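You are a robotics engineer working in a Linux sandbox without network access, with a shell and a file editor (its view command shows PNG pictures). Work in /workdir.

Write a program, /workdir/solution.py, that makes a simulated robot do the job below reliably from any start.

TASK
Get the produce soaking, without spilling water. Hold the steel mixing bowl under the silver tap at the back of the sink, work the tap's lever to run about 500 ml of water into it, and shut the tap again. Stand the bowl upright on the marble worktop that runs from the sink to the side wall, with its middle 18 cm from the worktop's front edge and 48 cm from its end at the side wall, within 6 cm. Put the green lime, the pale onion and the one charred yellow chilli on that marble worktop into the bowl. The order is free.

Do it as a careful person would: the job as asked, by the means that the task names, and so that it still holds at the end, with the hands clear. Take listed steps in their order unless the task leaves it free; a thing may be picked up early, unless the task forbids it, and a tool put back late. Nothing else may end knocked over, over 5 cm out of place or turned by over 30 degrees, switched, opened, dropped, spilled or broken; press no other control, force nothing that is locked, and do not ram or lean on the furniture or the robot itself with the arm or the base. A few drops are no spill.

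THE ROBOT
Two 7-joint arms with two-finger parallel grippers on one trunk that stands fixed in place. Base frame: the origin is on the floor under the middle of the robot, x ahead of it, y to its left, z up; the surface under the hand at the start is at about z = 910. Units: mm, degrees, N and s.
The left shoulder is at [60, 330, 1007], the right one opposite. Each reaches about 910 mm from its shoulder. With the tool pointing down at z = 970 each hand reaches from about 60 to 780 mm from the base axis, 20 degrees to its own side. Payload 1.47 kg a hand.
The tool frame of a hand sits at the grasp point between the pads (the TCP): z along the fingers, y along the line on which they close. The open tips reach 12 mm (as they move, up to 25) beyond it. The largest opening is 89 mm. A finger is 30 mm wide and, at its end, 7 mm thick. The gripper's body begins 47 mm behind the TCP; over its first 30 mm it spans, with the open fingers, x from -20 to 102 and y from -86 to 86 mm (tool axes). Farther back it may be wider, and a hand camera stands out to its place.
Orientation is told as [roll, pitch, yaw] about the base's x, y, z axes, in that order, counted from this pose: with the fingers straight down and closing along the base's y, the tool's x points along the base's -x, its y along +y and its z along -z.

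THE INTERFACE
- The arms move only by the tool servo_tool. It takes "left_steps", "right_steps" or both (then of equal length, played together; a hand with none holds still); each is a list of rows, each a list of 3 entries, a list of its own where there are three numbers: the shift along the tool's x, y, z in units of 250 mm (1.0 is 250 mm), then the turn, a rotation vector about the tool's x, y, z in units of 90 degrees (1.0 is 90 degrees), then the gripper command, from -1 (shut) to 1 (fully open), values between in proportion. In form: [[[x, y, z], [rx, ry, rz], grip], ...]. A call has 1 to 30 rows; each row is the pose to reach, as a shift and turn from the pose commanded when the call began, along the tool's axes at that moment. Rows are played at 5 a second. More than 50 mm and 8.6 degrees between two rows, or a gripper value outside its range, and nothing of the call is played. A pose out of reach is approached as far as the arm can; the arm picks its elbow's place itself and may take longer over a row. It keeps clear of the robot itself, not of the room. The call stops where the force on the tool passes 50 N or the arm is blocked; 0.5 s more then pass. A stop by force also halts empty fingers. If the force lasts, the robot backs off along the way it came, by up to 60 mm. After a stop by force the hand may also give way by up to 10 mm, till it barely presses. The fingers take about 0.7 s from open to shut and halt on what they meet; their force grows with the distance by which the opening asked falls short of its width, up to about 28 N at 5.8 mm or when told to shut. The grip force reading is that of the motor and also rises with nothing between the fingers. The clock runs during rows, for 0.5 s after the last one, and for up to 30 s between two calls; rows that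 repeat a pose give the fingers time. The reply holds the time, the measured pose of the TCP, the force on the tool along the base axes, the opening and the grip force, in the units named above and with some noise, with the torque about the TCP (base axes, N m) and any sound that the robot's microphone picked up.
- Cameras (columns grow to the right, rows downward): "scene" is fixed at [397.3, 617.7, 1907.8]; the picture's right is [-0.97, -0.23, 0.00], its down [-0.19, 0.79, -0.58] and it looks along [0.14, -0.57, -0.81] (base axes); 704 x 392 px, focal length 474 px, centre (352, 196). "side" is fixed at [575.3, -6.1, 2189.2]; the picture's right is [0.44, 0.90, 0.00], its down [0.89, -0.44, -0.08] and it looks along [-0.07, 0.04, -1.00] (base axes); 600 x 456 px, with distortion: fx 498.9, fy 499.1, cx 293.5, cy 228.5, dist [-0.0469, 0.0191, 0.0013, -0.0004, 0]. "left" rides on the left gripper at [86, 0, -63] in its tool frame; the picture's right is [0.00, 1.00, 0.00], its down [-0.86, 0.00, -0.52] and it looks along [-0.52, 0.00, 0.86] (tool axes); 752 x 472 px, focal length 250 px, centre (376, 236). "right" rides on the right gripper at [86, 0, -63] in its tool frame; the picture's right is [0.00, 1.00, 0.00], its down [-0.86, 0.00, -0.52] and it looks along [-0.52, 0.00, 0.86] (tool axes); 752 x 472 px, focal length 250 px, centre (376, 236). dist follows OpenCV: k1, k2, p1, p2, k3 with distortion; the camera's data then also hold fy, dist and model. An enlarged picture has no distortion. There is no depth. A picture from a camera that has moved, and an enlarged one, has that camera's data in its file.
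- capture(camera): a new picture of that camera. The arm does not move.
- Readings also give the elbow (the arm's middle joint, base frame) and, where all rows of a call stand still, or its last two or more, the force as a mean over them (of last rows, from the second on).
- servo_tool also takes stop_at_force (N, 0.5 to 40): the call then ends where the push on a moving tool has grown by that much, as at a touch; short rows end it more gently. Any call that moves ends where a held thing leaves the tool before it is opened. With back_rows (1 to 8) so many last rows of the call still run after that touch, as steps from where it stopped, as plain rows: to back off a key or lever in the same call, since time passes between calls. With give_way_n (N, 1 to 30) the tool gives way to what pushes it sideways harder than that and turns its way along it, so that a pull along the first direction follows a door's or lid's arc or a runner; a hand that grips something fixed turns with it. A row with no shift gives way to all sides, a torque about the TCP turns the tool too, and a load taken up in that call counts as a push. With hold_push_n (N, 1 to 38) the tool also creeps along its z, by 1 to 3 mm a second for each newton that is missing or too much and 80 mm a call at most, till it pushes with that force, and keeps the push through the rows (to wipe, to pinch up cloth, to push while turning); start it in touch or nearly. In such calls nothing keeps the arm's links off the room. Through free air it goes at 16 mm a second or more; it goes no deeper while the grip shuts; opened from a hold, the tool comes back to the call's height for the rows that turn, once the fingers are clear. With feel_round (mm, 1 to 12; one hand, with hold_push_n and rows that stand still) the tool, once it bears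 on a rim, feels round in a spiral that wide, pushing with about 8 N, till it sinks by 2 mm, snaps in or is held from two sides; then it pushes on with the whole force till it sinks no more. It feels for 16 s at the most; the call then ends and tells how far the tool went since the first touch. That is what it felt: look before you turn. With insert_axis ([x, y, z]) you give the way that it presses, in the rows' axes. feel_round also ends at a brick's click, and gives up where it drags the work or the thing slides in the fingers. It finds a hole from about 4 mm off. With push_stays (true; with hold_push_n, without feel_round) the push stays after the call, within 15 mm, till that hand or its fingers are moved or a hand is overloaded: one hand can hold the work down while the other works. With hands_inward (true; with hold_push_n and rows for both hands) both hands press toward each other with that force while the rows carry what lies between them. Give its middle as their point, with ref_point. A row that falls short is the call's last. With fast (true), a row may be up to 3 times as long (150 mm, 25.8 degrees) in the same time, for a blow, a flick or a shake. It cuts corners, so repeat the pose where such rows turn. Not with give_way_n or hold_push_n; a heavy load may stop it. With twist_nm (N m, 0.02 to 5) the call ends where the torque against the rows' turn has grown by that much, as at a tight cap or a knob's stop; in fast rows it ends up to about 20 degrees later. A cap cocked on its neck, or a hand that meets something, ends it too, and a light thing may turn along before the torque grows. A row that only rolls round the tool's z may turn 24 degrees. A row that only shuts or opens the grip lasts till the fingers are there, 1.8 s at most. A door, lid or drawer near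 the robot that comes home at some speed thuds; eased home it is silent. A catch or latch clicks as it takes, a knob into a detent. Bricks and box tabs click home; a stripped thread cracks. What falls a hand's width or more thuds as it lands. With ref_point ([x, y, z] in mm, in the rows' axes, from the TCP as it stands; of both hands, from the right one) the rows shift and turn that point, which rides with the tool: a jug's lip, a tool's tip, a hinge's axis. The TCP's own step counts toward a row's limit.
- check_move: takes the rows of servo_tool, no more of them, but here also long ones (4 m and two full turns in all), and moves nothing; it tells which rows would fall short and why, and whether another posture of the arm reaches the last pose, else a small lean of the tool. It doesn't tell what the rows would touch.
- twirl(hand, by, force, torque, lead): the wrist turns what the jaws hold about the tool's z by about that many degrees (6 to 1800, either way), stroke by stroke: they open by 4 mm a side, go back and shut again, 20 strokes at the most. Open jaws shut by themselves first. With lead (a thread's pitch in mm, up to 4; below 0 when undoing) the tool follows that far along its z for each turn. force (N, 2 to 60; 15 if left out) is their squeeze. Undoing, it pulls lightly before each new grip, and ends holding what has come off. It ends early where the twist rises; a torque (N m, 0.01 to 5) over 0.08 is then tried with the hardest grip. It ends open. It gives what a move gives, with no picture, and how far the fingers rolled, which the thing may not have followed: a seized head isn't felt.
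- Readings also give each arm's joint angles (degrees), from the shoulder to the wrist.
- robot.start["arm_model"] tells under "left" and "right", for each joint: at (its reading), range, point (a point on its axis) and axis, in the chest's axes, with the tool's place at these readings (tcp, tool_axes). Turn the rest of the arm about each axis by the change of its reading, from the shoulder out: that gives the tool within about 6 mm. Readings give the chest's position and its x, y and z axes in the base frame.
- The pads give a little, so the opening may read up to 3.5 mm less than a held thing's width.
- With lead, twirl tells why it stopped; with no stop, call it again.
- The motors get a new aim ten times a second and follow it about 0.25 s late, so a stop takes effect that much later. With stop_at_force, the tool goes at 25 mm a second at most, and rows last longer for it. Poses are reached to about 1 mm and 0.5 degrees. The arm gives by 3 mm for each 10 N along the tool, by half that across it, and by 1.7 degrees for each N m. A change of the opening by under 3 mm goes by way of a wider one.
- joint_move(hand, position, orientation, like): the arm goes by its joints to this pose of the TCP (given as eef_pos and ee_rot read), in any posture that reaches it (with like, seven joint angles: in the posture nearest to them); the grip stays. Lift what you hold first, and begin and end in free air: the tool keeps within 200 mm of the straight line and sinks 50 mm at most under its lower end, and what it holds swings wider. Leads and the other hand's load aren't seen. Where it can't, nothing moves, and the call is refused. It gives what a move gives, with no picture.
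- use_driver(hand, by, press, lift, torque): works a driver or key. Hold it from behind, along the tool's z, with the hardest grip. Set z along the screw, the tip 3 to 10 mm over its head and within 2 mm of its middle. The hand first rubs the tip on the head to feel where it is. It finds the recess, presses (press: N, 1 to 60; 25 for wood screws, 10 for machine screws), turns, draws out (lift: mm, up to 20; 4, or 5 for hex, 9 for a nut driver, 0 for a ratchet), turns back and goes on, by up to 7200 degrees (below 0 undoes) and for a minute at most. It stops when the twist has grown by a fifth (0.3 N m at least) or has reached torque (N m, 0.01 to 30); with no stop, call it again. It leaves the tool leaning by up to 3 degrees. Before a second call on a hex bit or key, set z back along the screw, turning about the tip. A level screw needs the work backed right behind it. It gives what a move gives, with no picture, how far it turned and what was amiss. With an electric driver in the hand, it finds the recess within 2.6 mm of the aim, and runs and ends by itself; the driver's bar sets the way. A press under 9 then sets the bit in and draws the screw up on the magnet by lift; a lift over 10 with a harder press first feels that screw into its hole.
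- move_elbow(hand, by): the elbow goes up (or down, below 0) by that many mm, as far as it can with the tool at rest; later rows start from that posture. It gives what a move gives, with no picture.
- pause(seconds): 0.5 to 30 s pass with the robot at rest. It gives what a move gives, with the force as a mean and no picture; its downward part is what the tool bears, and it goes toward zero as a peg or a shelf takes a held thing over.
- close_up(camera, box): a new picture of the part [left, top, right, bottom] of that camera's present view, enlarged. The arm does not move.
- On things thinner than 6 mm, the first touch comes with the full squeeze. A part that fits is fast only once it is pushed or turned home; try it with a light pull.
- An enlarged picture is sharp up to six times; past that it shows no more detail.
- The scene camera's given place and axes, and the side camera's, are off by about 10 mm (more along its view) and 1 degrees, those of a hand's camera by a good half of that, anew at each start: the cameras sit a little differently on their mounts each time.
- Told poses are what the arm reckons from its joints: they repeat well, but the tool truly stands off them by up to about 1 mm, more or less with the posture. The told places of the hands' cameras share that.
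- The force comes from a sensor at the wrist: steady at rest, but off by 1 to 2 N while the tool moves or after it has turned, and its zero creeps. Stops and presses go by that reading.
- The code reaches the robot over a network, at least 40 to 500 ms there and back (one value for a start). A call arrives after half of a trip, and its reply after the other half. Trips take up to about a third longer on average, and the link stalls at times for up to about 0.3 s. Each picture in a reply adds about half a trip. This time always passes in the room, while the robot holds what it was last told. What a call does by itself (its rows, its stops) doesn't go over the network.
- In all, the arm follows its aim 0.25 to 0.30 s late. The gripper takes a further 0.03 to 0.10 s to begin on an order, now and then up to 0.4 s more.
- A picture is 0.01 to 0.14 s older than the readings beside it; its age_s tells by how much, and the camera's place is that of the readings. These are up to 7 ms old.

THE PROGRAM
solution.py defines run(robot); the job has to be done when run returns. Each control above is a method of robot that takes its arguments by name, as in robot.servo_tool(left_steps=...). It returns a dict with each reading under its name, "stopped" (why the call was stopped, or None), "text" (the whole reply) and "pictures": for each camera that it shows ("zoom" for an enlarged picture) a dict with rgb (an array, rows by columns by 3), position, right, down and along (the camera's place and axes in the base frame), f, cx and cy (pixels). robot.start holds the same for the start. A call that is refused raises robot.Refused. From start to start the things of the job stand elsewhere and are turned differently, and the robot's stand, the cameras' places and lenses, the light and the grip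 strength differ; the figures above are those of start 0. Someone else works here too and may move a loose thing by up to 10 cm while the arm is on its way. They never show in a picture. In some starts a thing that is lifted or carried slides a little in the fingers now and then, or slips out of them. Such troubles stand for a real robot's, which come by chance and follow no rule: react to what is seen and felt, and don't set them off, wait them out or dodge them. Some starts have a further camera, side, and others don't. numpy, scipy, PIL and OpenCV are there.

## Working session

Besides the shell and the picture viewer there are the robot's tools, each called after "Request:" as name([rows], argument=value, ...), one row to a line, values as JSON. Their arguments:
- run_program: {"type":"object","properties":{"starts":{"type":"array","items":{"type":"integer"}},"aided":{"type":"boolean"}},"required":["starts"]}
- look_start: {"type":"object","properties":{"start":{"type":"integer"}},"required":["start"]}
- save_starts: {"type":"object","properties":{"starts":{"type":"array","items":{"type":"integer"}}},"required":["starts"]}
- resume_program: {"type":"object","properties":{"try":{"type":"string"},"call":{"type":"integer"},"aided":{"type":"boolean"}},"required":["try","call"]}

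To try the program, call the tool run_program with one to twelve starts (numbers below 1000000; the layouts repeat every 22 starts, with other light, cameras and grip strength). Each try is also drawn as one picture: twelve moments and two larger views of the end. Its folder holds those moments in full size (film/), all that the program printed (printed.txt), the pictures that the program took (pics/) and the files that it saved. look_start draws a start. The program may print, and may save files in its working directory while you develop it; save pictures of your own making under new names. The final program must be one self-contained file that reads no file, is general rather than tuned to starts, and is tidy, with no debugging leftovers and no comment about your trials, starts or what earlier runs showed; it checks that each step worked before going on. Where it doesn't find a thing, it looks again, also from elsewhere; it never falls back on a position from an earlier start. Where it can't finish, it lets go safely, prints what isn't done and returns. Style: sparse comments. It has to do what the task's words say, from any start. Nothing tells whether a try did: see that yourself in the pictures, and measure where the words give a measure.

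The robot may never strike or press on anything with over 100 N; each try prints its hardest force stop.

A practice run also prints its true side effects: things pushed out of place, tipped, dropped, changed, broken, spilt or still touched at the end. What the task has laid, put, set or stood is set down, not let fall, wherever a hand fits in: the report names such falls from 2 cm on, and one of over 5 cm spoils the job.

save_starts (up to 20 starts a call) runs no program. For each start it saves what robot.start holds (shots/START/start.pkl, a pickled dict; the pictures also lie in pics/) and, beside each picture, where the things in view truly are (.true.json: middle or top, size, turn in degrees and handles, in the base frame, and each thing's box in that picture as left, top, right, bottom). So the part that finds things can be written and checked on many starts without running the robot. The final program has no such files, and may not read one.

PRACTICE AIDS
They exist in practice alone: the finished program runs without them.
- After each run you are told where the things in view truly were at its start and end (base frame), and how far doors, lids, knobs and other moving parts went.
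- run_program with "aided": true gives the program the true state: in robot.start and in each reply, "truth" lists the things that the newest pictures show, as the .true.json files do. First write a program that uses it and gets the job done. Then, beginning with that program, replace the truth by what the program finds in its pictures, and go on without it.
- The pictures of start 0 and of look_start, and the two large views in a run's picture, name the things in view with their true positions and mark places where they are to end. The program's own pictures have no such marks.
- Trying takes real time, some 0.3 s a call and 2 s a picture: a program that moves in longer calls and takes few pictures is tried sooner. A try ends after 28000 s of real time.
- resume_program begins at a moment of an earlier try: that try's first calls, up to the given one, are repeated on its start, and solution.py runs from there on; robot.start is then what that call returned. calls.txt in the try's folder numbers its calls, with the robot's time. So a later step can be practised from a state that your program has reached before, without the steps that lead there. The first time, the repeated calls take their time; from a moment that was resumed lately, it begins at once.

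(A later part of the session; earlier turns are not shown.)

```bash
cd /workdir; cat dev/p3_plan.py
```

```text
class Planner:
    """Tries many ways at once on the model of one arm and scores the room that each leaves."""

    def __init__(self, hand, room, others):
        self.kin, self.hand, self.room, self.others = hand.kin, hand, room, others

    def gaps(self, q, carried, ignore=()):
        balls = self.kin.balls(q, carried)
        gaps = self.room.gap(balls, ignore)
        gaps[:, 0] = np.minimum(gaps[:, 0], self.kin.self_gap(balls) - 5)
        if self.others is not None:
            gaps = np.minimum(gaps, ball_gaps(balls, self.others) - 15)
        return gaps

    def gap(self, q, carried, touching=(), exempt=0):
        """The least room; the last `exempt` balls may come close to the things in `touching`."""
        gaps = self.gaps(q, carried)
        if exempt:
            gaps[:, -exempt:] = self.room.gap(self.kin.balls(q, carried)[:, -exempt:], touching)
        limits = np.minimum(q - self.kin.range[:, 0], self.kin.range[:, 1] - q).min(1)
        return np.min([gaps.min(1), 4 * limits - 16, q[:, 3] - STRAIGHT_ELBOW], 0)

    def swings_well(self, q):
        """A joint move may end with the wrist flipped where that stands over the shoulder."""
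        wrist = self.kin.balls(q, NOTHING)[:, np.argmax(self.kin.link == 5), :3] - self.kin.shoulder
        return (norm(wrist[:, :2]) > 0.8 * (wrist[:, 2] - 112)) & (q[:, 5] > 8)

    def staging(self, goal, carried, rng):
        """A posture fit for a joint move, from which the goal is reached in a straight line."""
        if self.swings_well(goal[None])[0]:
            return goal
        count, (place, axes) = 200, self.kin.pose(goal[None])
        shifts = unit((place - self.kin.shoulder) * [1, 1, 0]) * rng.uniform(0, 250, (count, 1)) + rng.normal(size=(count, 3)) * 50
        q, gap = self.follow(np.tile(goal, (count, 1)), (place + shifts, axes), carried)
        gap[~self.swings_well(q)] = -100
        i = np.argmax(np.minimum(gap, 35) - 0.02 * norm(shifts))
        if gap[i] < 3:
            raise Failed(f"no clear way for the {self.hand.name} arm")
        return q[i]

    def postures(self, pose, rng):
        """A random elbow-up posture for each pose, and whether it reaches."""
        place, axes = pose
        out = place - self.kin.shoulder
        bearing = np.degrees(np.arctan2(out[:, 1], out[:, 0])) * self.kin.axes[0, 2]
        far = np.clip((norm(out) - 300) / 500, 0, 1)[:, None]
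        q = (1 - far) * [0, -25, 0, 130, 0, 70, 0] + far * [0, 50, 0, 60, 0, 40, 0]
        q += rng.normal(size=q.shape) * [25, 10, 30, 8, 25, 15, 60]
        q[:, 0] += bearing
        q, miss = self.kin.solve(place, axes, q)
        return q, (miss < 1) & (q[:, 5] > 8)

    def follow(self, q, goal, carried, touching=(), exempt=0):
        """Where the joints end on the straight way to a pose, and the least room on it."""
        start = self.kin.pose(q)
        count = steps_needed(start, goal, 25, 6)
        least = np.full(len(q), np.inf)
        for place, axes in between(start, goal, np.arange(1, count + 1) / count):
            after, miss = self.kin.solve(place, axes, q, rounds=6)
            rough = (miss > 1) | (np.abs(after - q).max(1) > 25)
            q = after
            least = np.minimum(least, np.where(rough, -100, self.gap(q, carried, touching, exempt)))
        return q, least

    def route(self, goal, carried, rng, direct=True):
        """Postures to swing through, from the present one to the goal."""
        start = self.hand.q
        wanted = min(30.0, self.gap(np.array([start, goal]), carried).min() - 3)
        shares = np.linspace(0, 1, 16)[:, None, None]

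        def least(a, b):
            way = a + (b - a) * shares
            places = self.kin.pose(way.reshape(-1, 7))[0].reshape(16, -1, 3)
            sag = np.minimum(places[0, :, 2], places[-1, :, 2]) - places[..., 2].min(0)
            stray = norm(places - places[0] - (places[-1] - places[0]) * shares).max(0)
            gap = self.gap(way.reshape(-1, 7), carried).reshape(16, -1).min(0)
            return np.where((sag < 35) & (stray < 160), gap, -100)

        if direct and least(start[None], goal[None])[0] >= wanted:
            return [goal]
        best = None
        for spread, count in ((12, 1), (25, 1), (15, 2), (25, 2), (40, 2), (30, 3)):
            stops = np.linspace(start, goal, count + 2)[:, None].repeat(150, 1)
            stops[1:-1] += spread * (rng.normal(size=(150, 7)) + 0.4 * rng.normal(size=(count, 150, 7)))
            gap = np.min([least(a, b) for a, b in zip(stops, stops[1:])], 0)
            gap[~np.all([self.swings_well(q) for q in stops[1:-1]], 0)] = -100
            i = np.argmax(np.minimum(gap, wanted) - 0.01 * norm(np.diff(stops, axis=0)).sum(0))
            if best is None or gap[i] > best[0]:
                best = gap[i], list(stops[1:, i])
            if best[0] >= wanted - 2:
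                break
        if best[0] < min(wanted - 2, 5):
            raise Failed(f"no clear way for the {self.hand.name} arm")
        return best[1]


def top(scores, count):
    return np.argsort(-scores)[:count]


def moved(balls, centres):
    radii = balls[..., 3:]
    return np.concatenate([centres, np.broadcast_to(radii, centres.shape[:-1] + radii.shape[-1:])], -1)


def in_tool(balls, pose):
    """Balls or points given in the base frame, in the tool's axes at a pose (or batch of poses)."""
    return moved(balls, (balls[..., :3] - pose[0][..., None, :]) @ pose[1])


def in_base(balls, pose):
    return moved(balls, balls[..., :3] @ pose[1].swapaxes(-1, -2) + pose[0][..., None, :])


def with_hand(opening, load):
    hand = hand_balls(opening)
    return np.concatenate([np.broadcast_to(hand, load.shape[:-2] + hand.shape), load], -2)


def back_off(pose, mm):
    return pose[0] - mm * pose[1][..., 2], pose[1]


def lever_pose(pose, hub, angle):
    """The hand's pose once it has tipped the lever forward; the pin swivels between the pads."""
    tipped = turn(-EY, angle)
    pin = tipped @ LEVER_WAY
    pads = pose[1][..., 1]
    twist = np.cross(pads, unit(pads - (pads @ pin)[..., None] * pin))
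    axes = Rotation.from_rotvec(twist).as_matrix() @ pose[1]
    held = pose[0] + PIN_AHEAD * pose[1][..., 2]
    return hub + (held - hub) @ tipped.T - PIN_AHEAD * axes[..., 2], axes


PIN_AHEAD = 6.0
PIN_HELD_AT = 82.0
LEVER_OPENING = 36.0
LEVER_BACK_OFF = 55.0


def plan_lever(planner, hub, rng):
    """A posture that holds the lever, high above the bowl and beside the water."""
    count = 1500
    heading, dip = rng.uniform(2, 30, count), rng.uniform(5, 42, count)
    axes = aim(heading, dip)
    pose = lever_pose((hub + PIN_HELD_AT * LEVER_WAY - PIN_AHEAD * axes[..., 2], axes), hub, 0.0)
    q, reached = planner.postures(pose, rng)
    outlet = planner.room.corner + OUTLET

    def merit(q):
        balls = planner.kin.balls(q, hand_balls(12))
        dry = (segment_distance(balls[..., :3], outlet, outlet - 300 * EZ) - balls[..., 3]).min(1)
        forearm = balls[:, :len(planner.kin.link)][:, planner.kin.link >= 3]
        clear = (forearm[..., 2] - forearm[..., 3]).min(1) + (forearm[..., 1] - outlet[1]).min(1)
        return np.minimum(dry, 35) + 0.15 * (clear - 1000)

    keep = top(np.where(reached, merit(q) + np.minimum(planner.gap(q, hand_balls(LEVER_OPENING)), 18), -np.inf), 100)
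    q, pose = q[keep], (pose[0][keep], pose[1][keep])
    pulled, gap_pulled = planner.follow(q, lever_pose(pose, hub, 25.0), hand_balls(12))
    before, gap_before = planner.follow(q, back_off(pose, LEVER_BACK_OFF), hand_balls(LEVER_OPENING))
    pushed = planner.follow(q, lever_pose(pose, hub, -10.0), hand_balls(12))[0]
    gap = np.where(reached[keep], np.min([gap_pulled, gap_before, pushed[:, 3] - STRAIGHT_ELBOW], 0), -100)
    i = np.argmax(2 * np.minimum(gap, 18) + np.minimum(merit(q), merit(pulled)))
    if gap[i] < 3:
        raise Failed("the lever is out of reach")
    return np.array([before[i], q[i], pulled[i]])


GRIP_DEPTH = 44.0
RIM_OPENING = 50.0
RIM_BACK_OFF = 90.0
CARRY_TILT = 6.0


def held_bowl(middle, heading, tilt=0.0):
    """The pose that pinches the bowl's wall; heading points into the bowl and tilt raises its far side."""
    slope = 2 + np.degrees(np.arctan(bowl_radius(GRIP_DEPTH + 6) - bowl_radius(GRIP_DEPTH + 7)))
    frame = turn(EZ, heading) @ turn(-EY, tilt)
    return (middle + apply(frame, [-bowl_radius(GRIP_DEPTH), 0, -GRIP_DEPTH]),
            frame @ turn(-EY, slope) @ aim(0.0, 90.0, -90.0))


def bowl_in_hand(hanging=False):
    """Balls of the hand and of the bowl as it sags there, or hangs by its lip."""
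    place, axes = held_bowl(np.zeros(3), 0.0)
    slide, sags = (25, (8.0, 22.0)) if hanging else (0, (0.0, 11.0))
    bowl = [in_tool(bowl_balls(), (place, turn(-EY, sag) @ axes)) + [0, 0, slide, 0] for sag in sags]
    return with_hand(16, np.vstack(bowl))


def low_path(room, start, goal, carried):
    """Poses from the start to just above the goal, each as low as clears the room."""
    count = steps_needed(start, goal, 20, 5)
    poses = between(start, goal, np.arange(1, count + 1) / count)
    lifts = np.arange(0, 200, 8.0)
    needed = []
    for place, axes in poses:
        gaps = room.gap(in_base(carried, (place + lifts[:, None] * EZ, axes)), ["bowl"]).min(1)
        needed.append(lifts[np.argmax(np.minimum(gaps, 25) - 0.05 * lifts)])
    needed = ndimage.uniform_filter1d(np.array(needed), 3, mode="nearest")
    return [(place + lift * EZ, axes) for (place, axes), lift in zip(poses, needed)]


def try_carry(planner, q, goal, carried):
    """The posture after carrying the bowl to the goal and drawing back, and the least room."""
    room, start = planner.room, planner.kin.pose(q[None])
    standing, room.bowl = room.bowl, None
    q, least = q[None], np.inf
    legs = [(pose, carried) for pose in low_path(room, (start[0][0], start[1][0]), goal, carried)]
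    for pose, balls in legs + [(pose, hand_balls(RIM_OPENING)) for pose in (goal, back_off(goal, RIM_BACK_OFF))]:
        q, gap = planner.follow(q, pose, balls)
        least = min(least, gap[0])
    room.bowl = standing
    return q[0], least


def bearing(planner, xy):
    out = xy[:2] - planner.kin.shoulder[:2]
    return np.degrees(np.arctan2(out[1], out[0]))


def plan_fill(planner, left_balls, rng):
    """How to take the bowl and where to hold it, so that the left arm has room at the lever."""
    room, count, carried = planner.room, 4000, bowl_in_hand()
    heading, tilt, off_middle = rng.uniform(20, 80, count), rng.uniform(2, 26, count), rng.uniform(20, 62, count)
    middle = room.corner + OUTLET - apply(turn(EZ, rng.uniform(30, 85, count)), EX) * off_middle[:, None]
    middle[:, 2] = rng.uniform(925, 1010, count)
    under = held_bowl(middle, heading, tilt)
    q, reached = planner.postures(under, rng)
    cost = 0.12 * off_middle + 0.35 * np.abs(tilt - CARRY_TILT)
    beside = Planner(planner.hand, room, left_balls)
    gap = np.full(count, -100.0)
    tried = top(np.where(reached, np.minimum(beside.gap(q, carried[::4]), 35) - cost, -np.inf), 300)
    gap[tried] = np.where(reached[tried], beside.gap(q[tried], carried), -100)

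    ways = []
    for i in top(np.minimum(gap, 35) - cost, 40):
        first = bearing(planner, room.bowl) + rng.uniform(-10, 45) * (1 + len(ways) / 30)
        before, least = try_carry(planner, q[i], held_bowl(at_height(room.bowl, RIM), first), carried)
        score = min(gap[i], 35) + 2 * min(least, 20) - cost[i] - 0.03 * abs(first - heading[i])
        ways.append((score, min(gap[i], least), before, first, (under[0][i], under[1][i])))
        if len(ways) >= 8 and max(ways, key=lambda way: way[0])[1] > 15:
            break
    best = max(ways, key=lambda way: way[0])
    print("fill", len(ways), round(best[1]), round(best[3]), best[2], [(np.round(middle[i] - room.corner), round(heading[i]), round(tilt[i]), round(off_middle[i]), round(gap[i])) for i in range(count) if (under[0][i] == best[4][0]).all()])  # DEBUG
    if best[1] < 3:
        raise Failed("the bowl can't be brought under the tap")
    return best[2:]


def plan_take(planner, spot, rng):
    """The posture before the bowl and the heading with which to move it to a spot."""
    count, bowl, open_hand = 200, planner.room.bowl, hand_balls(RIM_OPENING)
    heading = bearing(planner, bowl) + rng.normal(size=count) * 35
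    pose = held_bowl(at_height(bowl, RIM), heading)
    q, reached = planner.postures(pose, rng)
    free = (["bowl"], len(open_hand))
    before, gap = planner.follow(q, back_off(pose, RIM_BACK_OFF), open_hand, *free)
    gap = np.minimum(gap, planner.follow(q, held_bowl(at_height(spot, RIM), heading), open_hand, *free)[1])
    i = np.argmax(np.where(reached, np.minimum(gap, 25), -100) - 0.03 * norm(q - EASY_POSTURE))
    if not reached[i] or gap[i] < 3:
        raise Failed("the bowl is out of reach")
    return before[i], heading[i]


def plan_set_down(planner, spot, carried):
    """The heading with which the held bowl is best stood on a spot."""
    inward = planner.hand.target[1][:, 2]
    now = np.degrees(np.arctan2(inward[1], inward[0]))
    headings = bearing(planner, spot) + np.arange(-30.0, 61, 15)
    gaps = [try_carry(planner, planner.hand.q, held_bowl(at_height(spot, RIM), h, CARRY_TILT), carried)[1] for h in headings]
    print("setdown", np.round(gaps))  # DEBUG
    return headings[np.argmax(np.minimum(gaps, 15) - 0.05 * np.abs(headings - now))]


def plan_view(planner, place, target, carried, rng):
    """A posture that brings the hand's camera near a place, looking at a target; None if there is no room."""
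    count = 400
    eye = place + rng.normal(size=(count, 3)) * rng.uniform(0, 90, (count, 1))
    along = unit(target - eye)
    ahead = apply(turn(EZ, bearing(planner, target) * rng.uniform(0, 1, count)), EX)
    right = unit(np.cross(along, ahead))
    axes = np.stack([np.cross(right, along), right, along], 2) @ turn(EY, CAMERA_TILT)
    q, reached = planner.postures((eye - axes @ CAMERA_PLACE, axes), rng)
    gap = np.where(reached, planner.gap(q, carried), -100)
    i = np.argmax(6 * np.minimum(gap, 40) - norm(eye - place) - 0.1 * norm(q - planner.hand.q))
    print("view", np.round(eye[i] - place), round(gap[i]), q[i])  # DEBUG
    return q[i] if gap[i] > 10 else None


def wide_enough(piece):
    return min(2 * piece.width + 26, WIDEST)


def grasp_pose(piece, axes):
    """The pose with the piece between the pads and the shut fingertips just clear of the worktop."""
    tip = tip_reach(2 * piece.width - 10)
    place = piece.centre - (tip - 16) * axes[..., 2]
    rise = np.abs(axes[..., 2, :])
    lowest = place[..., 2] - rise @ [13, wide_enough(piece) / 2 + 5, tip]
    return place + np.maximum(TOP + 2 - lowest, 0)[..., None] * EZ, axes


def hover_pose(pose):
    return pose[0] - 85 * pose[1][..., 2] + (75 + 65 * pose[1][..., 2, 2:]) * EZ, pose[1]


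def plan_pick(planner, piece, rng):
    """The posture above a piece from which it is best taken, the tool's axes and the least room."""
    count, open_hand = 3000, hand_balls(wide_enough(piece))
    flat = piece.height < 15
    skew = rng.normal(size=count) * (6 if flat else 25)
    pitch, lean = rng.uniform(-1, 1, count) * (50 if flat else 88), rng.normal(size=count) * 9
    heading = rng.uniform(0, 360, count) if piece.heading is None else piece.heading + skew + 180 * rng.integers(0, 2, count)
    pose = grasp_pose(piece, turn(EZ, heading) @ turn(EX, lean) @ turn(EY, pitch) @ TOOL_DOWN)
    cost = (0.3 * np.abs(pitch) + 1.2 * np.abs(lean)) if flat else (0.1 * np.abs(pitch) + 0.35 * np.abs(lean))
    if piece.heading is not None:
        cost += (0.5 if flat else 0.25) * np.abs(skew)
    q, reached = planner.postures(pose, rng)
    cost += 0.015 * norm(q - EASY_POSTURE)
    gap = np.where(reached, planner.gap(q, open_hand, ["counter"], 8), -100)

    keep = top(2 * np.minimum(gap, 20) - cost, 120)
    q, pose, cost = q[keep], (pose[0][keep], pose[1][keep]), cost[keep]
    above, least = planner.follow(q, hover_pose(pose), open_hand, ["counter"], 8)
    gap = np.minimum(gap[keep], least)
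    i = np.argmax(2 * np.minimum(gap, 20) - cost)
    print("pick", piece.name, round(gap[i]), "h,p,l,s", *[round(v[keep][i]) for v in (heading, pitch, lean, skew)], above[i], reached.sum())  # DEBUG
    if gap[i] < 2:
        raise Failed(f"the hand can't get at the {piece.name}")
    return above[i], pose[1][i]


def drop_pose(bowl, spot, held, axes):
    """The pose that rests the held piece (balls in the tool's axes) on a spot of the bowl's floor."""
    balls = held[:, :3] @ axes.swapaxes(-1, -2)
    place = at_height(bowl, 0) + spot - balls.mean(-2)
    place[..., 2] = BOWL_FLOOR - (balls[..., 2] - held[:, 3]).min(-1)
    return place, axes


def over_bowl(pose):
    return pose[0] + (BOWL_HEIGHT + 30) * EZ, pose[1]


def plan_drop(planner, piece, held, inside, rng):
    """The posture over the bowl, the spot in it and the tool's axes, clear of what is in there."""
    count, hand = 1500, hand_balls(2 * piece.width + 12)
    spot = apply(turn(EZ, rng.uniform(0, 360, count)), EX) * rng.uniform(20, 42, (count, 1))
    pitch, lean = rng.normal(size=count) * 14, rng.normal(size=count) * 7
    axes = turn(EZ, rng.uniform(0, 360, count)) @ turn(EX, lean) @ turn(EY, pitch) @ TOOL_DOWN
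    pose = drop_pose(planner.room.bowl, spot, held, axes)
    q, reached = planner.postures(pose, rng)
    cost = 0.1 * np.abs(pitch) + 0.2 * np.abs(lean) + 0.04 * norm(q - planner.hand.q) - 0.3 * norm(spot)
    if len(inside):
        beside = ball_gaps(in_base(np.vstack([hand, held]), pose), inside + [*planner.room.bowl, 0, 0]).min(1)
        cost -= 1.5 * np.minimum(beside, 12)
    gap = np.where(reached, planner.gap(q, hand, ["counter", "bowl"], 8), -100)
    cost -= np.minimum(planner.room.bowl_gap(in_base(hand[-8:], pose)).min(1), 5)

    keep = top(2 * np.minimum(gap, 18) - cost, 60)
    above, least = planner.follow(q[keep], over_bowl((pose[0][keep], axes[keep])), hand, ["counter", "bowl"], 8)
    gap = np.minimum(gap[keep], least)
    i = np.argmax(2 * np.minimum(gap, 18) - cost[keep])
    print("drop", piece.name, round(gap[i]), spot[keep][i], round(pitch[keep][i]), round(lean[keep][i]), len(inside) and round(beside[keep][i]), above[i])  # DEBUG
    if gap[i] < 2:
        raise Failed("the hand can't reach into the bowl")
    return above[i], spot[keep][i], axes[keep][i]
```

```bash
cd /workdir; cat dev/p4_see.py
```

```text
class Picture:
    """A hand camera's picture with the pose of the tool that carried it."""

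    def __init__(self, shot, tool, opening):
        self.tool, self.opening = tool, opening
        self.place = np.array(shot["position"], float)
        self.axes = self.told_axes = np.column_stack([shot[way] for way in ("right", "down", "along")])
        self.focal, self.middle = shot["f"], np.array([shot["cx"], shot["cy"]]) - 0.5
        self.rgb = np.asarray(shot["rgb"], np.float32)
        self.light = np.log(cv2.GaussianBlur(self.rgb.mean(2), (0, 0), 0.8) + 12)

    def mounted(self, seat, tilt):
        """The camera's pose for a seat on the tool and a tilt about the TCP."""
        tcp, axes = self.tool
        swing = Rotation.from_rotvec(np.radians(tilt) @ axes.T).as_matrix()
        return tcp + apply(swing, seat @ axes.T), swing @ self.told_axes

    def project(self, points, pose=None):
        place, axes = pose or (self.place, self.axes)
        local = (points - place[..., None, :]) @ axes
        return self.middle + self.focal * local[..., :2] / np.maximum(local[..., 2:], 1)

    def cast(self, pixels, z):
        """Where the pixels' rays meet the level z."""
        rays = (pixels - self.middle) / self.focal @ self.axes[:, :2].T + self.axes[:, 2]
        return self.place + rays * (z - self.place[2]) / np.minimum(rays[..., 2:], -1e-3)

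    def cover(self, *bodies):
        """The pixels that convex bodies hide."""
        mask = np.zeros(self.light.shape, np.uint8)
        for points in bodies:
            cv2.fillConvexPoly(mask, cv2.convexHull(self.project(points).clip(-1e4, 1e4).astype(np.int32)), 1)
        return mask > 0

    def gripper(self):
        half, tip = self.opening / 2, tip_reach(self.opening)
        finger = [(x, half + y, tip - back) for x in (-17, 17) for y, back in ((-1, -1), (9, -1), (-1, 50), (22, 45))]
        knuckle = [(x, y, z) for x in (-17, 18) for y, z in ((half, tip - 36), (half + 26, tip - 38), (10, -60), (half + 32, -60))]
        palm = [(x, y, -44) for x in (-40, 24) for y in (0, 55)]
        parts = [np.multiply(part, (1, side, 1)) for part in (finger, knuckle, palm) for side in (-1, 1)]
        return self.cover(*[in_base(part, self.tool) for part in parts])


class Eye:
    """A hand's camera, with its seat and tilt on the tool once these are measured."""

    def __init__(self, robot, hand):
        self.robot, self.hand = robot, hand
        self.seat, self.tilt = CAMERA_PLACE, np.zeros(3)

    def look(self):
        shot = self.robot.capture(camera=self.hand.name)["pictures"][self.hand.name]
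        picture = Picture(shot, self.hand.pose, self.hand.opening)
        picture.place, picture.axes = picture.mounted(self.seat, self.tilt)
        return picture


def sample(channel, pixels):
    flat = pixels.reshape(-1, pixels.shape[-2], 2).astype(np.float32)
    values = cv2.remap(channel, flat, None, cv2.INTER_LINEAR, borderMode=cv2.BORDER_CONSTANT, borderValue=np.nan)
    return values.reshape(pixels.shape[:-1])


def rises(picture, dark, light, span, pose=None):
    """How much the brightness rises across edges, each marked by a point on either side."""
    a, b = picture.project(dark, pose), picture.project(light, pose)
    middle, across = (a + b) / 2, span * unit(b - a + 1e-9)
    return np.nan_to_num(sample(picture.light, middle + across) - sample(picture.light, middle - across))


def climb(score, start, spread, rounds=8, count=400):
    """Maximise a function of batches of vectors by narrowing a cloud of guesses."""
    rng = np.random.default_rng(0)
    best = np.asarray(start, float) + rng.normal(size=(count, len(start))) * spread
    for _ in range(rounds):
        guesses = rng.multivariate_normal(best.mean(0), 1.5 * np.cov(best.T), count)
        guesses[:10] = best[:10]
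        scores = score(guesses)
        best = guesses[top(scores, count // 10)]
    return best[0], scores.max()


def edge_points(edges):
    """Pairs of points along straight edges, given as (end, end, way to the lighter side, count)."""
    points = np.vstack([np.linspace(a, b, count) for a, b, _, count in edges])
    ways = np.vstack([np.tile(way, (count, 1)) for _, _, way, count in edges])
    return np.array([points - 0.1 * ways, points + 0.1 * ways])


def ring(count):
    return apply(turn(EZ, np.arange(count) * 360 / count), EX)


def level_grid(low, size, z, pitch=1):
    return np.moveaxis(np.mgrid[:size[0]:pitch, :size[1]:pitch, :1][..., 0], 0, -1) + at_height(low, z)


def find_seat(picture):
    """Where the camera sits on the tool, from the outline of the open fingers; None if that is unclear."""
    near, far, tip = picture.opening / 2, picture.opening / 2 + 6.6, tip_reach(picture.opening)
    edges = []
    for side in (-1, 1):
        edges += [((-15, side * near, tip - 32), (-15, side * near, tip - 4), -side * EY, 14),
                  ((-11, side * near, tip), (11, side * near, tip), -side * EY, 14),
                  ((15, side * (near + 2), tip), (15, side * (far - 2), tip), EZ, 6),
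                  ((15, side * far, tip - 16), (15, side * far, tip - 3), side * EY, 12)]
    edges, seat = in_base(edge_points(edges), picture.tool), in_tool(picture.place, picture.tool)[0]

    def fits(seats, span):
        return np.tanh(rises(picture, *edges, span, picture.mounted(seats, np.zeros(3)))).mean(1)

    for span, spread in ((9, 6), (4, 2), (1.5, 0.7)):
        seat, fit = climb(lambda seats: fits(seats, span), seat, spread)
    print("seat", seat, round(float(fit), 2))  # DEBUG
    return seat if fit > 0.45 else None


def find_corner(pictures, seats):
    """The worktop's corner and each camera's tilt, from the edges of the sink unit; None if they don't show."""
    edges = edge_points([(at_height(a, TOP), at_height(b, TOP), way, 30) for a, b, way in UNIT_EDGES])
    drain = DRAIN + ring(20) * np.reshape([21.1, 32.9, 20.9, 33.1], (4, 1, 1))
    edges = np.concatenate([edges, drain.reshape(2, -1, 3)], 1)

    def fits(guesses, span):
        placed = edges[:, None] + (guesses[:, :3] * [1, 1, 0])[:, None]
        tilts = guesses[:, 2:].reshape(len(guesses), -1, 3).swapaxes(0, 1)
        each = [np.tanh(4 * rises(picture, *placed, span, picture.mounted(seat, tilt))).mean(1)
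                for picture, seat, tilt in zip(pictures, seats, tilts)]
        return np.mean(each, 0) - 0.002 * (guesses[:, 2:] ** 2).sum(1)

    grid = np.pad(np.mgrid[100:520:12.0, -850:-300:12.0].reshape(2, -1).T, ((0, 0), (0, 3 * len(pictures))))
    best = grid[np.argmax(fits(grid, 5))]
    for span, mm, degrees in ((4, 6, 0.6), (1.5, 2, 0.25)):
        best, fit = climb(lambda guesses: fits(guesses, span), best, [mm, mm] + [degrees] * 3 * len(pictures), 12)
    print("corner", best, round(float(fit), 2))  # DEBUG
    return (best[:2], best[2:].reshape(-1, 3)) if fit > 0.5 else None


def find_lever(picture, hub):
    """The lever's hub as its flat top shows it, or None."""
    tip = hub + LEVER_LENGTH * LEVER_WAY
    places = level_grid(tip - 16, (32, 32), tip[2], 0.25).reshape(-1, 1, 3)
    fits = np.tanh(8 * rises(picture, places + 5.1 * ring(24), places + 4.9 * ring(24), 1.5)).mean(1)
    print("lever", places[np.argmax(fits), 0] - tip, round(float(fits.max()), 2))  # DEBUG
    return hub + places[fits > fits.max() - 0.03, 0].mean(0) - tip if fits.max() > 0.7 else None


def circle_fits(picture, low, size, z, radius):
    """How well a level circle lies on the picture's edges, for middles a mm apart."""
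    view = sample(np.where(picture.gripper(), np.nan, picture.light), picture.project(level_grid(low, size, z)))
    along_x, along_y = np.gradient(cv2.GaussianBlur(view, (5, 5), 1))
    seen = np.isfinite(along_x + along_y)
    slope = np.where(seen, along_x + 1j * along_y, 0)
    edges = slope ** 2 / (np.abs(slope) ** 2 + 0.02 ** 2)
    reach = int(radius) + 3
    offsets = np.mgrid[-reach:reach + 1, -reach:reach + 1].T @ [1j, 1]
    weights = np.maximum(1 - np.abs(np.abs(offsets) - radius), 0)
    weights /= weights.sum()
    match = fftconvolve(edges, weights * np.exp(-2j * np.angle(offsets)), "same").real
    return match / np.sqrt(np.maximum(fftconvolve(seen, weights, "same"), 0.3))


def find_circles(picture, low, size, circles, least):
    fits = np.mean([circle_fits(picture, low, size, z, radius) for z, radius in circles], 0)
    print("circles", circles[0][1], low + np.unravel_index(np.argmax(fits), size), round(float(fits.max()), 2))  # DEBUG
    return low + np.unravel_index(np.argmax(fits), size) if fits.max() > least else None


def find_bowl(picture, room, least=0.36):
    return find_circles(picture, room.corner[:2] + [-110, -10], (740, 790), BOWL_EDGES, least)


def find_roll(picture, room):
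    circles = [(TOP + ROLL_HEIGHT, radius) for radius in (ROLL_CORE, ROLL_RADIUS)]
    return find_circles(picture, room.corner[:2], (640, 640), circles, 0.57)


def tints(picture, room):
    """How much greener and yellower than the marble each pixel is, and the pixels of the bowl."""
    red, green, blue = np.moveaxis(np.log(cv2.GaussianBlur(picture.rgb, (0, 0), 1) + 6), 2, 0)
    bowl = picture.cover(bowl_balls()[:, :3] * 1.1 + at_height(room.bowl, RIM + 6))
    marble = picture.project(level_grid(room.corner + 15, (595, 595), TOP, 5))
    colours = [np.where(picture.gripper(), np.nan, tint) for tint in (green - red, (red + green) / 2 - blue)]
    plain = np.array([sample(np.where(bowl, np.nan, tint), marble).ravel() for tint in colours])
    plain = plain[:, np.isfinite(plain[1])]
    if plain.shape[1] < 50:
        raise Failed("the worktop isn't in view")
    plain = plain[:, plain[1] <= np.percentile(plain[1], 60)].mean(1)
    return colours[0] - plain[0], colours[1] - plain[1], bowl


def ramp(value, zero, one):
    return np.clip((value - zero) / (one - zero), 0, 1)


def likeness(name, green, yellow):
    if name == "lime":
        return ramp(yellow, 0.2, 0.7) * ramp(green, 0, 0.06)
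    if name == "chilli":
        return ramp(yellow, 0.1, 0.4) * ramp(green, -0.08, -0.18)
    return ramp(yellow + 1.5 * green, 0.02, 0.14) * ramp(yellow, 0.55, 0.4) * ramp(green, 0.04, 0)


def outline_fits(picture, alike, middles, shapes, blur):
    """How well ellipsoids (unit balls stretched by `shapes`) part alike pixels from others."""
    sight = np.linalg.solve(shapes, (middles - picture.place)[..., None])[..., 0]
    across = unit(np.cross(sight, [0.6, 0.8, 0]))
    outline = ring(32)[:, :2] @ np.stack([across, unit(np.cross(sight, across))], 1) @ shapes.swapaxes(-1, -2)
    outline /= np.sqrt(np.maximum(1 - norm(sight) ** -2, 0.2))[:, None, None]
    core, inner, outer = (sample(alike, picture.project(middles[:, None] + outline * k)) for k in (0.5, 1 - blur, 1 + blur))
    return np.nan_to_num(inner - outer).mean(1) * np.nan_to_num(core).mean(1)


def find_round(picture, alike, name, places, least):
    """The lime or onion, if it stands near one of these places."""
    (sizes, height), floor = SHAPES[name], places[0, 2]

    def fits(guesses, blur, sizes):
        middles = guesses * [1, 1, 0] + (floor + height) * EZ
        return outline_fits(picture, alike, middles, turn(EZ, guesses[:, 2]) * sizes, blur)

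    best = at_height(places[np.argmax(fits(places, 0.25, np.mean(sizes)))], 0)
    best, _ = climb(lambda guesses: fits(guesses, 0.1, sizes), best, [3, 3, 45], 6, 200)
    print("round", name, floor, best, round(float(fits(best[None], 0.2, sizes)[0]), 2))  # DEBUG
    if fits(best[None], 0.2, sizes)[0] < least:
        return None
    return Piece(name, best, best[2] if name == "lime" else None, floor)


def patch_hull(points):
    """The area, middle and heading of the hull round some points."""
    m = cv2.moments(cv2.convexHull(points[:, :2].astype(np.float32)))
    heading = np.degrees(np.arctan2(2 * m["mu11"], m["mu20"] - m["mu02"])) / 2
    return m["m00"], np.array([m["m10"], m["m01"]]) / max(m["m00"], 1), heading


def find_chilli(picture, alike, places):
    """The char breaks the chilli's colour into patches; its body is their hull."""
    view = sample(alike, picture.project(places))
    groups, count = ndimage.label(ndimage.maximum_filter(view > 0.5, 15))
    strong = np.bincount(groups[view > 0.95], minlength=count + 1)
    body = groups == np.argmax(strong)
    if strong.max() < 150 or np.isnan(view[body]).mean() > 0.03:
        return None
    area, middle, heading = patch_hull(places[body & (view > 0.5)])
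    print("chilli", middle, round(heading), round(area), strong.max())  # DEBUG
    return Piece("chilli", middle, heading) if 700 < area < 3200 else None


def find_piece(picture, room, name):
    """The piece where it lies on the worktop, or None."""
    green, yellow, bowl = tints(picture, room)
    alike = np.where(bowl, np.nan, likeness(name, green, yellow))
    floor = picture.cast(np.indices(alike.shape[::-1]).T, TOP)[..., 0] < room.corner[0] + 9
    if name == "chilli":
        return find_chilli(picture, alike * ~floor, level_grid(room.corner + 16 * EY, (610, 630), TOP + 12))
    places = level_grid(room.corner + [10, 30, 0], (580, 600), TOP, 5).reshape(-1, 3)
    return find_round(picture, np.where(floor & (name == "onion"), np.nan, alike), name, places, 0.4)


def find_inside(picture, room):
    """The pieces that show in the bowl."""
    green, yellow, _ = tints(picture, room)
    places = level_grid(room.bowl - 80, (160, 160), BOWL_FLOOR + 5, 3).reshape(-1, 3)
    out = norm(places[:, :2] - room.bowl)
    pieces = [find_round(picture, likeness(name, green, yellow), name, places[out < 58], 0.28) for name in SHAPES]
    orange = (sample(likeness("chilli", green, yellow), picture.project(places + 10 * EZ)) > 0.55) & (out < 78)
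    if orange.sum() > 12:
        pieces.append(Piece("chilli", *patch_hull(places[orange])[1:], BOWL_FLOOR))
    return [piece for piece in pieces if piece]
```

```bash
cd /workdir; cat dev/p5_job.py; cat dev/dbg.py; cat sm.sh lg.sh
```

```text
WANTED_ML = 500.0
GOAL = np.array([188.0, 480.0])
TRIES = 4
# Where the right camera stands and what it looks at, from the worktop's corner.
VIEWS = [((110, 330, 1380), (200, 330, TOP)), ((300, 230, 1400), (400, 230, TOP)),
         ((40, 170, 1280), (120, 150, TOP)), ((300, 520, 1340), (400, 500, TOP)),
         ((380, 330, 1290), (500, 250, TOP)), ((10, 500, 1320), (90, 480, TOP))]


class Job:
    def __init__(self, robot):
        readings = dict(robot.start)
        self.robot = robot
        self.left, self.right = Hand(robot, "left", readings), Hand(robot, "right", readings)
        self.left_eye, self.eye = Eye(robot, self.left), Eye(robot, self.right)
        self.rng = np.random.default_rng(0)
        self.room = None
        self.water = 0.0
        self.tap_open = False
        self.set_down = None
        self.inside = {}
        self.setbacks = Counter()

    def planner(self, hand):
        return Planner(hand, self.room, (self.left if hand is self.right else self.right).balls())

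    def travel(self, hand, q, carried=None):
        carried = hand_balls(hand.opening) if carried is None else carried
        planner = self.planner(hand)
        for attempt in range(5):
            staging = planner.staging(q, carried, self.rng)
            if all(hand.swing(stop) for stop in planner.route(staging, carried, self.rng, direct=attempt == 0)):
                break
        else:
            raise Failed(f"the {hand.name} arm finds no way")
        if staging is not q:
            expect_clear(hand.move(*hand.pose_at(q)))

    def find_room(self):
        """Find the sink unit, and with it how the hands' cameras sit."""
        eyes = [self.left_eye, self.eye]
        for step in ((0, 0, 40), (-50, 0, 10), (100, 0, 0), (0, 0, 30)):
            pictures = [eye.look() for eye in eyes]
            seats = [find_seat(picture) for picture in pictures]
            found = all(seat is not None for seat in seats) and find_corner(pictures, seats)
            if found:
                self.room = Room(found[0])
                for eye, seat, tilt in zip(eyes, seats, found[1]):
                    eye.seat, eye.tilt = seat, tilt
                return
            for eye in eyes:
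                eye.hand.shift(step, stop_at_force=6)
        raise Failed("the sink isn't to be seen")

    def look_from(self, place, target):
        q = plan_view(self.planner(self.right), place, target, hand_balls(self.right.opening), self.rng)
        if q is not None:
            self.travel(self.right, q)
        return self.eye.look()

    def survey(self):
        """Find the bowl and the produce, from as many places as it takes."""
        room, bowl, produce = self.room, None, {}
        roll_wanted = room.bowl is None
        for place, target in VIEWS:
            picture = self.look_from(room.corner + place, room.corner + target)
            if roll_wanted:
                room.roll = find_roll(picture, room)
                roll_wanted = room.roll is None
            bowl = find_bowl(picture, room, least=0.45) if bowl is None else bowl
            if bowl is None:
                continue
            room.bowl = bowl
            for piece in find_inside(picture, room):
                self.inside[piece.name] = piece.balls() - [*bowl, 0, 0]
            for name in HALF_SIZES:
                piece = produce.get(name) or find_piece(picture, room, name)
                if piece:
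                    produce[name] = piece
                    self.inside.pop(name, None)
            if len(produce) + len(self.inside) == len(HALF_SIZES) and not roll_wanted:
                break
        room.produce = produce
        if bowl is None:
            raise Failed("the bowl isn't to be seen on the worktop")

    def take_bowl(self, before, heading):
        hand = self.right
        hand.grip(RIM_OPENING)
        self.travel(hand, before)
        for _ in range(2):
            seen = find_bowl(self.eye.look(), self.room)
            if seen is None or norm(seen - self.room.bowl) > 15:
                raise Failed("the bowl isn't where it was")
            self.room.bowl = seen
            pose = held_bowl(at_height(seen, RIM), heading)
            expect_clear(hand.move(*back_off(pose, 76), speed=100))
        hand.move(*pose, stop_at_force=6)
        if norm(hand.pose[0] - pose[0]) > 6:
            raise Failed("the fingers met the bowl too early")
        if not 4 < hand.grip(0) < 22:
            raise Failed("the bowl's wall isn't between the fingers")
        self.set_down, self.room.bowl = self.stand_bowl, None
        expect_clear(hand.move(*held_bowl(at_height(seen, RIM + 28), heading, CARRY_TILT), speed=40))

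    def bowl_load(self):
        if self.right.opening < 4:
            raise Failed("the bowl left the hand")
        return bowl_in_hand(hanging=self.right.opening > 21)

    def bowl_weight(self):
        return BOWL_WEIGHT + self.water / ML_PER_N

    def carry_bowl(self, goal):
        hand = self.right
        for extra in (0, 12, 24):
            carried = self.bowl_load() + [0, 0, 0, extra]
            if not hand.play(low_path(self.room, hand.target, goal, carried), stop_at_force=10):
                return
            self.bowl_load()
            hand.shift(10 * unit(hand.read("contact_force") + self.bowl_weight() * EZ), speed=30)
        raise Failed("the bowl is held up on its way")

    def free_spot(self):
        """The place nearest the goal where the bowl stands clear of the produce."""
        goal = self.room.corner[:2] + GOAL
        spots = goal + np.mgrid[-90:200:6, -250:50:6].reshape(2, -1).T
        cost = norm(spots - goal)
        for name, piece in self.room.produce.items():
            near = bowl_radius(RIM - TOP - 2 * piece.height) + piece.length + (100 if self.setbacks[name] > 1 else 15)
            cost += 20 * np.maximum(near - norm(spots - piece.centre[:2]), 0)
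        return spots[np.argmin(cost)]

    def stand_bowl(self):
        hand, spot = self.right, self.free_spot()
        heading = plan_set_down(self.planner(hand), spot, self.bowl_load())
        self.carry_bowl(held_bowl(at_height(spot, RIM), heading, CARRY_TILT))
        hand.move(*held_bowl(at_height(spot, RIM - 3), heading, 2.0), speed=25, stop_at_force=self.bowl_weight())
        hand.grip(hand.opening + 3, hand.opening + 8, hand.opening + 15, RIM_OPENING)
        self.set_down, self.room.bowl = None, spot
        expect_clear(hand.move(*back_off(hand.target, RIM_BACK_OFF), stop_at_force=6))

    def move_bowl(self):
        self.take_bowl(*plan_take(self.planner(self.right), self.free_spot(), self.rng))
        self.stand_bowl()

    def fetch_water(self):
        hub = self.room.corner + LEVER_HUB
        sink_only = Room(self.room.corner)
        at_lever = plan_lever(Planner(self.left, sink_only, None), hub, self.rng)
        left_balls = self.left.kin.balls(at_lever, hand_balls(20)).reshape(-1, 4)
        before, heading, under = plan_fill(self.planner(self.right), left_balls, self.rng)
        self.take_bowl(before, heading)
        self.carry_bowl(under)
        expect_clear(self.right.move(*under, stop_at_force=10))
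        self.left.grip(LEVER_OPENING)
        try:
            self.travel(self.left, at_lever[0])
            self.work_tap(hub)
        finally:
            self.travel(self.left, PARKED)
        self.stand_bowl()

    def see_lever(self, hub):
        hand, (place, axes) = self.left, self.left.target
        for step in ((-15, 0, 15), (0, -15, 20), (0, 0, 0)):
            seen = find_lever(self.left_eye.look(), hub)
            if seen is not None:
                return seen
            expect_clear(hand.move(place + step, axes, speed=60))
        raise Failed("the tap's lever isn't to be seen")

    def work_tap(self, expected):
        axes = self.left.target[1]
        hub = self.see_lever(expected)
        pose = (hub + PIN_HELD_AT * LEVER_WAY - PIN_AHEAD * axes[:, 2], axes)
        try:
            with self.lever_held(pose):
                self.bowl_load()
                dry = self.weigh(1.2)[1] - self.water
                try:
                    self.pour(pose, hub, dry)
                finally:
                    self.shut_tap(pose, hub, dry)
        finally:
            for _ in range(2):
                if self.water and (self.tap_open or self.see_lever(hub)[0] < hub[0] - 2.5):
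                    with self.lever_held(pose):
                        self.shut_tap(pose, hub, dry)

    @contextmanager
    def lever_held(self, pose):
        hand = self.left
        expect_clear(hand.move(*back_off(pose, LEVER_BACK_OFF), speed=60))
        before = hand.q
        try:
            expect_clear(hand.move(*pose, stop_at_force=6))
            if not 4 < hand.grip(0) < 20:
                raise Failed("the lever isn't between the fingers")
            yield
        finally:
            hand.grip(LEVER_OPENING)
            if hand.move(*back_off(pose, LEVER_BACK_OFF), speed=60):
                hand.swing(before)

    def weigh(self, seconds):
        """The time and the load on the right hand, in ml of water."""
        force = self.right.rest(seconds)[2]
        return self.right.readings["time"] - seconds / 2, -force * ML_PER_N

    def pour(self, pose, hub, dry):
        """Open the tap and return when it is time to shut it."""
        self.tap_open = True
        for angle in (14.0, 17.0, 20.0, 23.0):
            expect_clear(self.left.move(*lever_pose(pose, hub, angle), speed=35))
            log = [self.weigh(0.8) for _ in range(3)]
            if np.polyfit(*np.transpose(log), 1)[0] > 14:
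                break
        closing = log[-1][0] - log[-2][0] - 0.5
        while np.polyfit(*np.transpose(log[-4:]), 1)[0] > 7:
            self.bowl_load()
            flow, offset = np.polyfit(*np.transpose(log[-8:]), 1)
            to_go = (WANTED_ML + dry - offset) / flow - self.right.readings["time"] - closing
            if to_go < (closing + 0.2) / 2:
                return
            log.append(self.weigh(0.8 if to_go > 2 * closing + 1 else max(to_go - closing + 0.3, 0.5)))
        raise Failed("no water reaches the bowl")

    def shut_tap(self, pose, hub, dry):
        """Push the lever home until the bowl gains no more weight."""
        self.tap_open = True
        for past in (5.5, 8.0, 11.0):
            self.left.move(*lever_pose(pose, hub, -past), speed=50)
            first, second = self.weigh(1.2)[1], self.weigh(1.2)[1]
            self.water = max((first + second) / 2 - dry, 1)
            if second - first < 20:
                self.tap_open = False
                break
        print("WATER", self.water)  # DEBUG
        self.left.move(*lever_pose(pose, hub, 3.5 - past), speed=30)

    def put_in(self, name):
        piece = self.room.produce.pop(name)
        self.lower_into_bowl(piece, self.pick(piece))

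    def pick(self, piece):
        """Take a piece up; returns its balls in the tool's axes."""
        hand = self.right
        hand.grip(wide_enough(piece))
        for _ in range(TRIES):
            above, axes = plan_pick(self.planner(hand), piece, self.rng)
            self.travel(hand, above)
            planned, piece = piece, self.find_again(piece)
            if not piece.differs(planned):
                break
        else:
            raise Failed(f"the {piece.name} doesn't stay in place")
        pose = grasp_pose(piece, axes)
        expect_clear(hand.move(*between(pose, hover_pose(pose), [0.7])[0], speed=100))
        planned, piece = piece, self.find_again(piece)
        if piece.differs(planned):
            raise Failed(f"the {piece.name} was moved")
        pose = grasp_pose(piece, axes)
        hand.move(*pose, stop_at_force=5)
        if norm(hand.pose[0] - pose[0]) > 6:
            raise Failed(f"the fingers met something above the {piece.name}")
        if not 2 * piece.width - 18 < hand.grip(0) < 2 * piece.width + 13:
            raise Failed(f"the {piece.name} isn't between the fingers")
        held = in_tool(piece.balls(), pose)
        self.set_down = lambda: self.put_back(above, pose, held)
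        expect_clear(hand.shift(12 * EZ, speed=50))
        expect_clear(hand.move(*hover_pose(pose), speed=100))
        return held

    def put_back(self, above, pose, held):
        hand = self.right
        if norm(hand.pose[0] - pose[0]) > 100:
            self.travel(hand, above, with_hand(hand.opening, held))
        hand.move(*pose, stop_at_force=4)

    def find_again(self, piece):
        seen = find_piece(self.eye.look(), self.room, piece.name)
        if not seen:
            raise Failed(f"the {piece.name} isn't where it was")
        return seen

    def lower_into_bowl(self, piece, held):
        hand, room = self.right, self.room
        inside = np.vstack([NOTHING, *self.inside.values()])
        for _ in range(TRIES):
            above, spot, axes = plan_drop(self.planner(hand), piece, held, inside, self.rng)
            self.travel(hand, above, with_hand(hand.opening, held))
            if hand.opening < 4:
                raise Failed(f"the {piece.name} left the hand")
            planned, seen = room.bowl, find_bowl(self.eye.look(), room)
            if seen is not None:
                room.bowl = seen
                if norm(seen - planned) < 20:
                    break
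        else:
            raise Failed("the bowl isn't under the hand")
        pose = drop_pose(room.bowl, spot, held, axes)
        expect_clear(hand.move(pose[0] + 90 * EZ, axes, speed=100))
        for push in (3, 7):
            if hand.pose[0][2] > pose[0][2] + 8 and hand.opening > 4:
                hand.move(pose[0] - 4 * EZ, stop_at_force=push)
        hand.grip(min(hand.opening + 14, WIDEST))
        self.set_down = None
        expect_clear(hand.move(*over_bowl(pose), speed=80))

    def let_go(self):
        """Set down what the right hand holds, open it and draw it back."""
        hand = self.right
        hand.target = hand.pose
        if self.set_down and hand.grip(0) > 4:
            try:
                self.set_down()
            except (Failed, self.robot.Refused):
                if self.set_down:
                    hand.shift(-250 * EZ, stop_at_force=4)
        self.set_down = None
        hand.grip(min(hand.opening + 20, WIDEST))
        if hand.pose[0][2] < RIM + 40:
            hand.move(*hover_pose(hand.target), stop_at_force=8)

    def off_goal(self):
        return self.room.bowl is None or norm(self.room.bowl - self.room.corner[:2] - GOAL) > 42

    def next_step(self):
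        """The name and action of what is to be done next; None if nothing more can be done."""
        room, setbacks = self.room, self.setbacks
        steps = [("water", self.fetch_water)] if self.water < 0.87 * WANTED_ML else []
        names = sorted(room.produce, key=lambda name: (setbacks[name], norm(room.produce[name].centre - self.right.kin.shoulder)))
        in_the_way = all(setbacks[name] > 1 for name in names) and norm(room.bowl - self.free_spot()) > 38
        if in_the_way:
            steps.append(("bowl", self.move_bowl))
        steps += [(name, partial(self.put_in, name)) for name in names]
        return next((step for step in steps if setbacks[step[0]] < TRIES), None)

    def work(self):
        self.find_room()
        self.travel(self.left, PARKED)
        for _ in range(20):
            name = "look"
            try:
                self.survey()
                step = self.next_step()
                if not step:
                    return
                name, action = step
                action()
            except (Failed, self.robot.Refused) as trouble:
                print(f"Setback: {trouble}")
                self.setbacks[name] += 1
                self.let_go()
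                if self.setbacks["look"] == TRIES:
                    raise

    def left_to_do(self):
        items = [f"the {name} isn't seen in the bowl" for name in HALF_SIZES if name not in self.inside]
        if abs(self.water - WANTED_ML) > 0.15 * WANTED_ML:
            items.append(f"the bowl holds about {self.water:.0f} ml of water")
        if self.tap_open:
            items.append("the tap may still run")
        if self.room is None or self.off_goal():
            items.append("the bowl isn't in its place")
        return items


def run(robot):
    robot = Spy(robot)  # DEBUG
    job = Job(robot)
    try:
        job.work()
    except (Failed, robot.Refused) as trouble:
        print(f"Giving up: {trouble}")
    for item in job.left_to_do():
        print(f"Not done: {item}")


import json
np.set_printoptions(precision=1, suppress=True, linewidth=220)
import builtins
_log = open('log.txt', 'w')
def print(*a, **k): builtins.print(*a, file=_log, flush=True)
class Spy:
    def __init__(s, robot):
        s._r = robot; s.start = robot.start; s.Refused = robot.Refused; s.n = 0; s.truth = {}; s.rd = dict(robot.start)
        s._t(robot.start)
    def _t(s, r):
        for t in r.get('truth') or []:
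            o = s.truth.get(t['name'])
            if o and 'centre' in t and (norm(np.array(o['centre']) - t['centre']) > 2.5 or o.get('now') != t.get('now')):
                print('   TRUTH', s.n, t['name'], t['centre'], 'tilt', t.get('tilt'), 'now', t.get('now'))
            s.truth[t['name']] = t
        if r.get('pictures'):
            json.dump(dict(truth=r.get('truth'), **{k: s.rd[k] for k in s.rd if k.endswith(('eef_pos', 'ee_rot', 'opening'))}), open('t%03d.json' % s.n, 'w'))
    def __getattr__(s, k):
        f = getattr(s._r, k)
        def g(**kw):
            s.n += 1
            try: r = f(**kw)
            except s._r.Refused as e:
                print(' #%d %s REFUSED %s' % (s.n, k, e)); raise
            s.rd.update(r)
            hs = [h for h in ('left', 'right') if h + '_steps' in kw or kw.get('hand') == h or (k == 'pause' and h == 'right')]
            if 'time' in r:
                for n in hs:
                    ex = [l[:150] for l in r['text'].split('\n') if not l.startswith(('left_', 'right_', 'chest', 'time', 'stops so far', 'hardest')) and 'joints allow' not in l]
                    print(' #%d %s %s t%s' % (s.n, k[:5], n[0], r['time']), 'p', np.round(r[n + '_eef_pos']).astype(int), 'F', r.get(n + '_mean force', r[n + '_contact_force']), 'T', r[n + '_wrist_torque'], 'o', r[n + '_opening'], r[n + '_finger_force'],
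                          'q', np.round(r[n + '_joint angles']).astype(int), *(['dq', int(np.abs(np.array(r[n + '_joint angles']) - kw['like']).max())] if 'like' in kw else []), *ex)
            else: print(' #%d %s %s' % (s.n, k, kw.get('camera')))
            s._t(r)
            return r
        return g
for d in /workdir/runs/$1*; do echo "$(basename $d): $(grep -E '^(WATER|Setback|Not done|Giving|lever|corner)' $d/log.txt | sed -e 's/  */ /g' -e 's/corner.*\]/c/' -e 's/\(WATER [0-9]*\)\.[0-9]*/\1/' | cut -c1-130 | tr '\n' ';')"; done
# usage: lg.sh rundir from to
awk -v a=$2 -v b=$3 '/^ #/{n=substr($1,2)+0} n>=a&&n<=b' /workdir/runs/$1/log.txt | sed -e 's/  */ /g' -e 's/the force on the tool changed by.*/FORCE/' -e 's/now None//' -e 's/\.0,/,/g' -e 's/steel mixing //' | grep -v "tap lever" | cut -c1-${4:-200}
```

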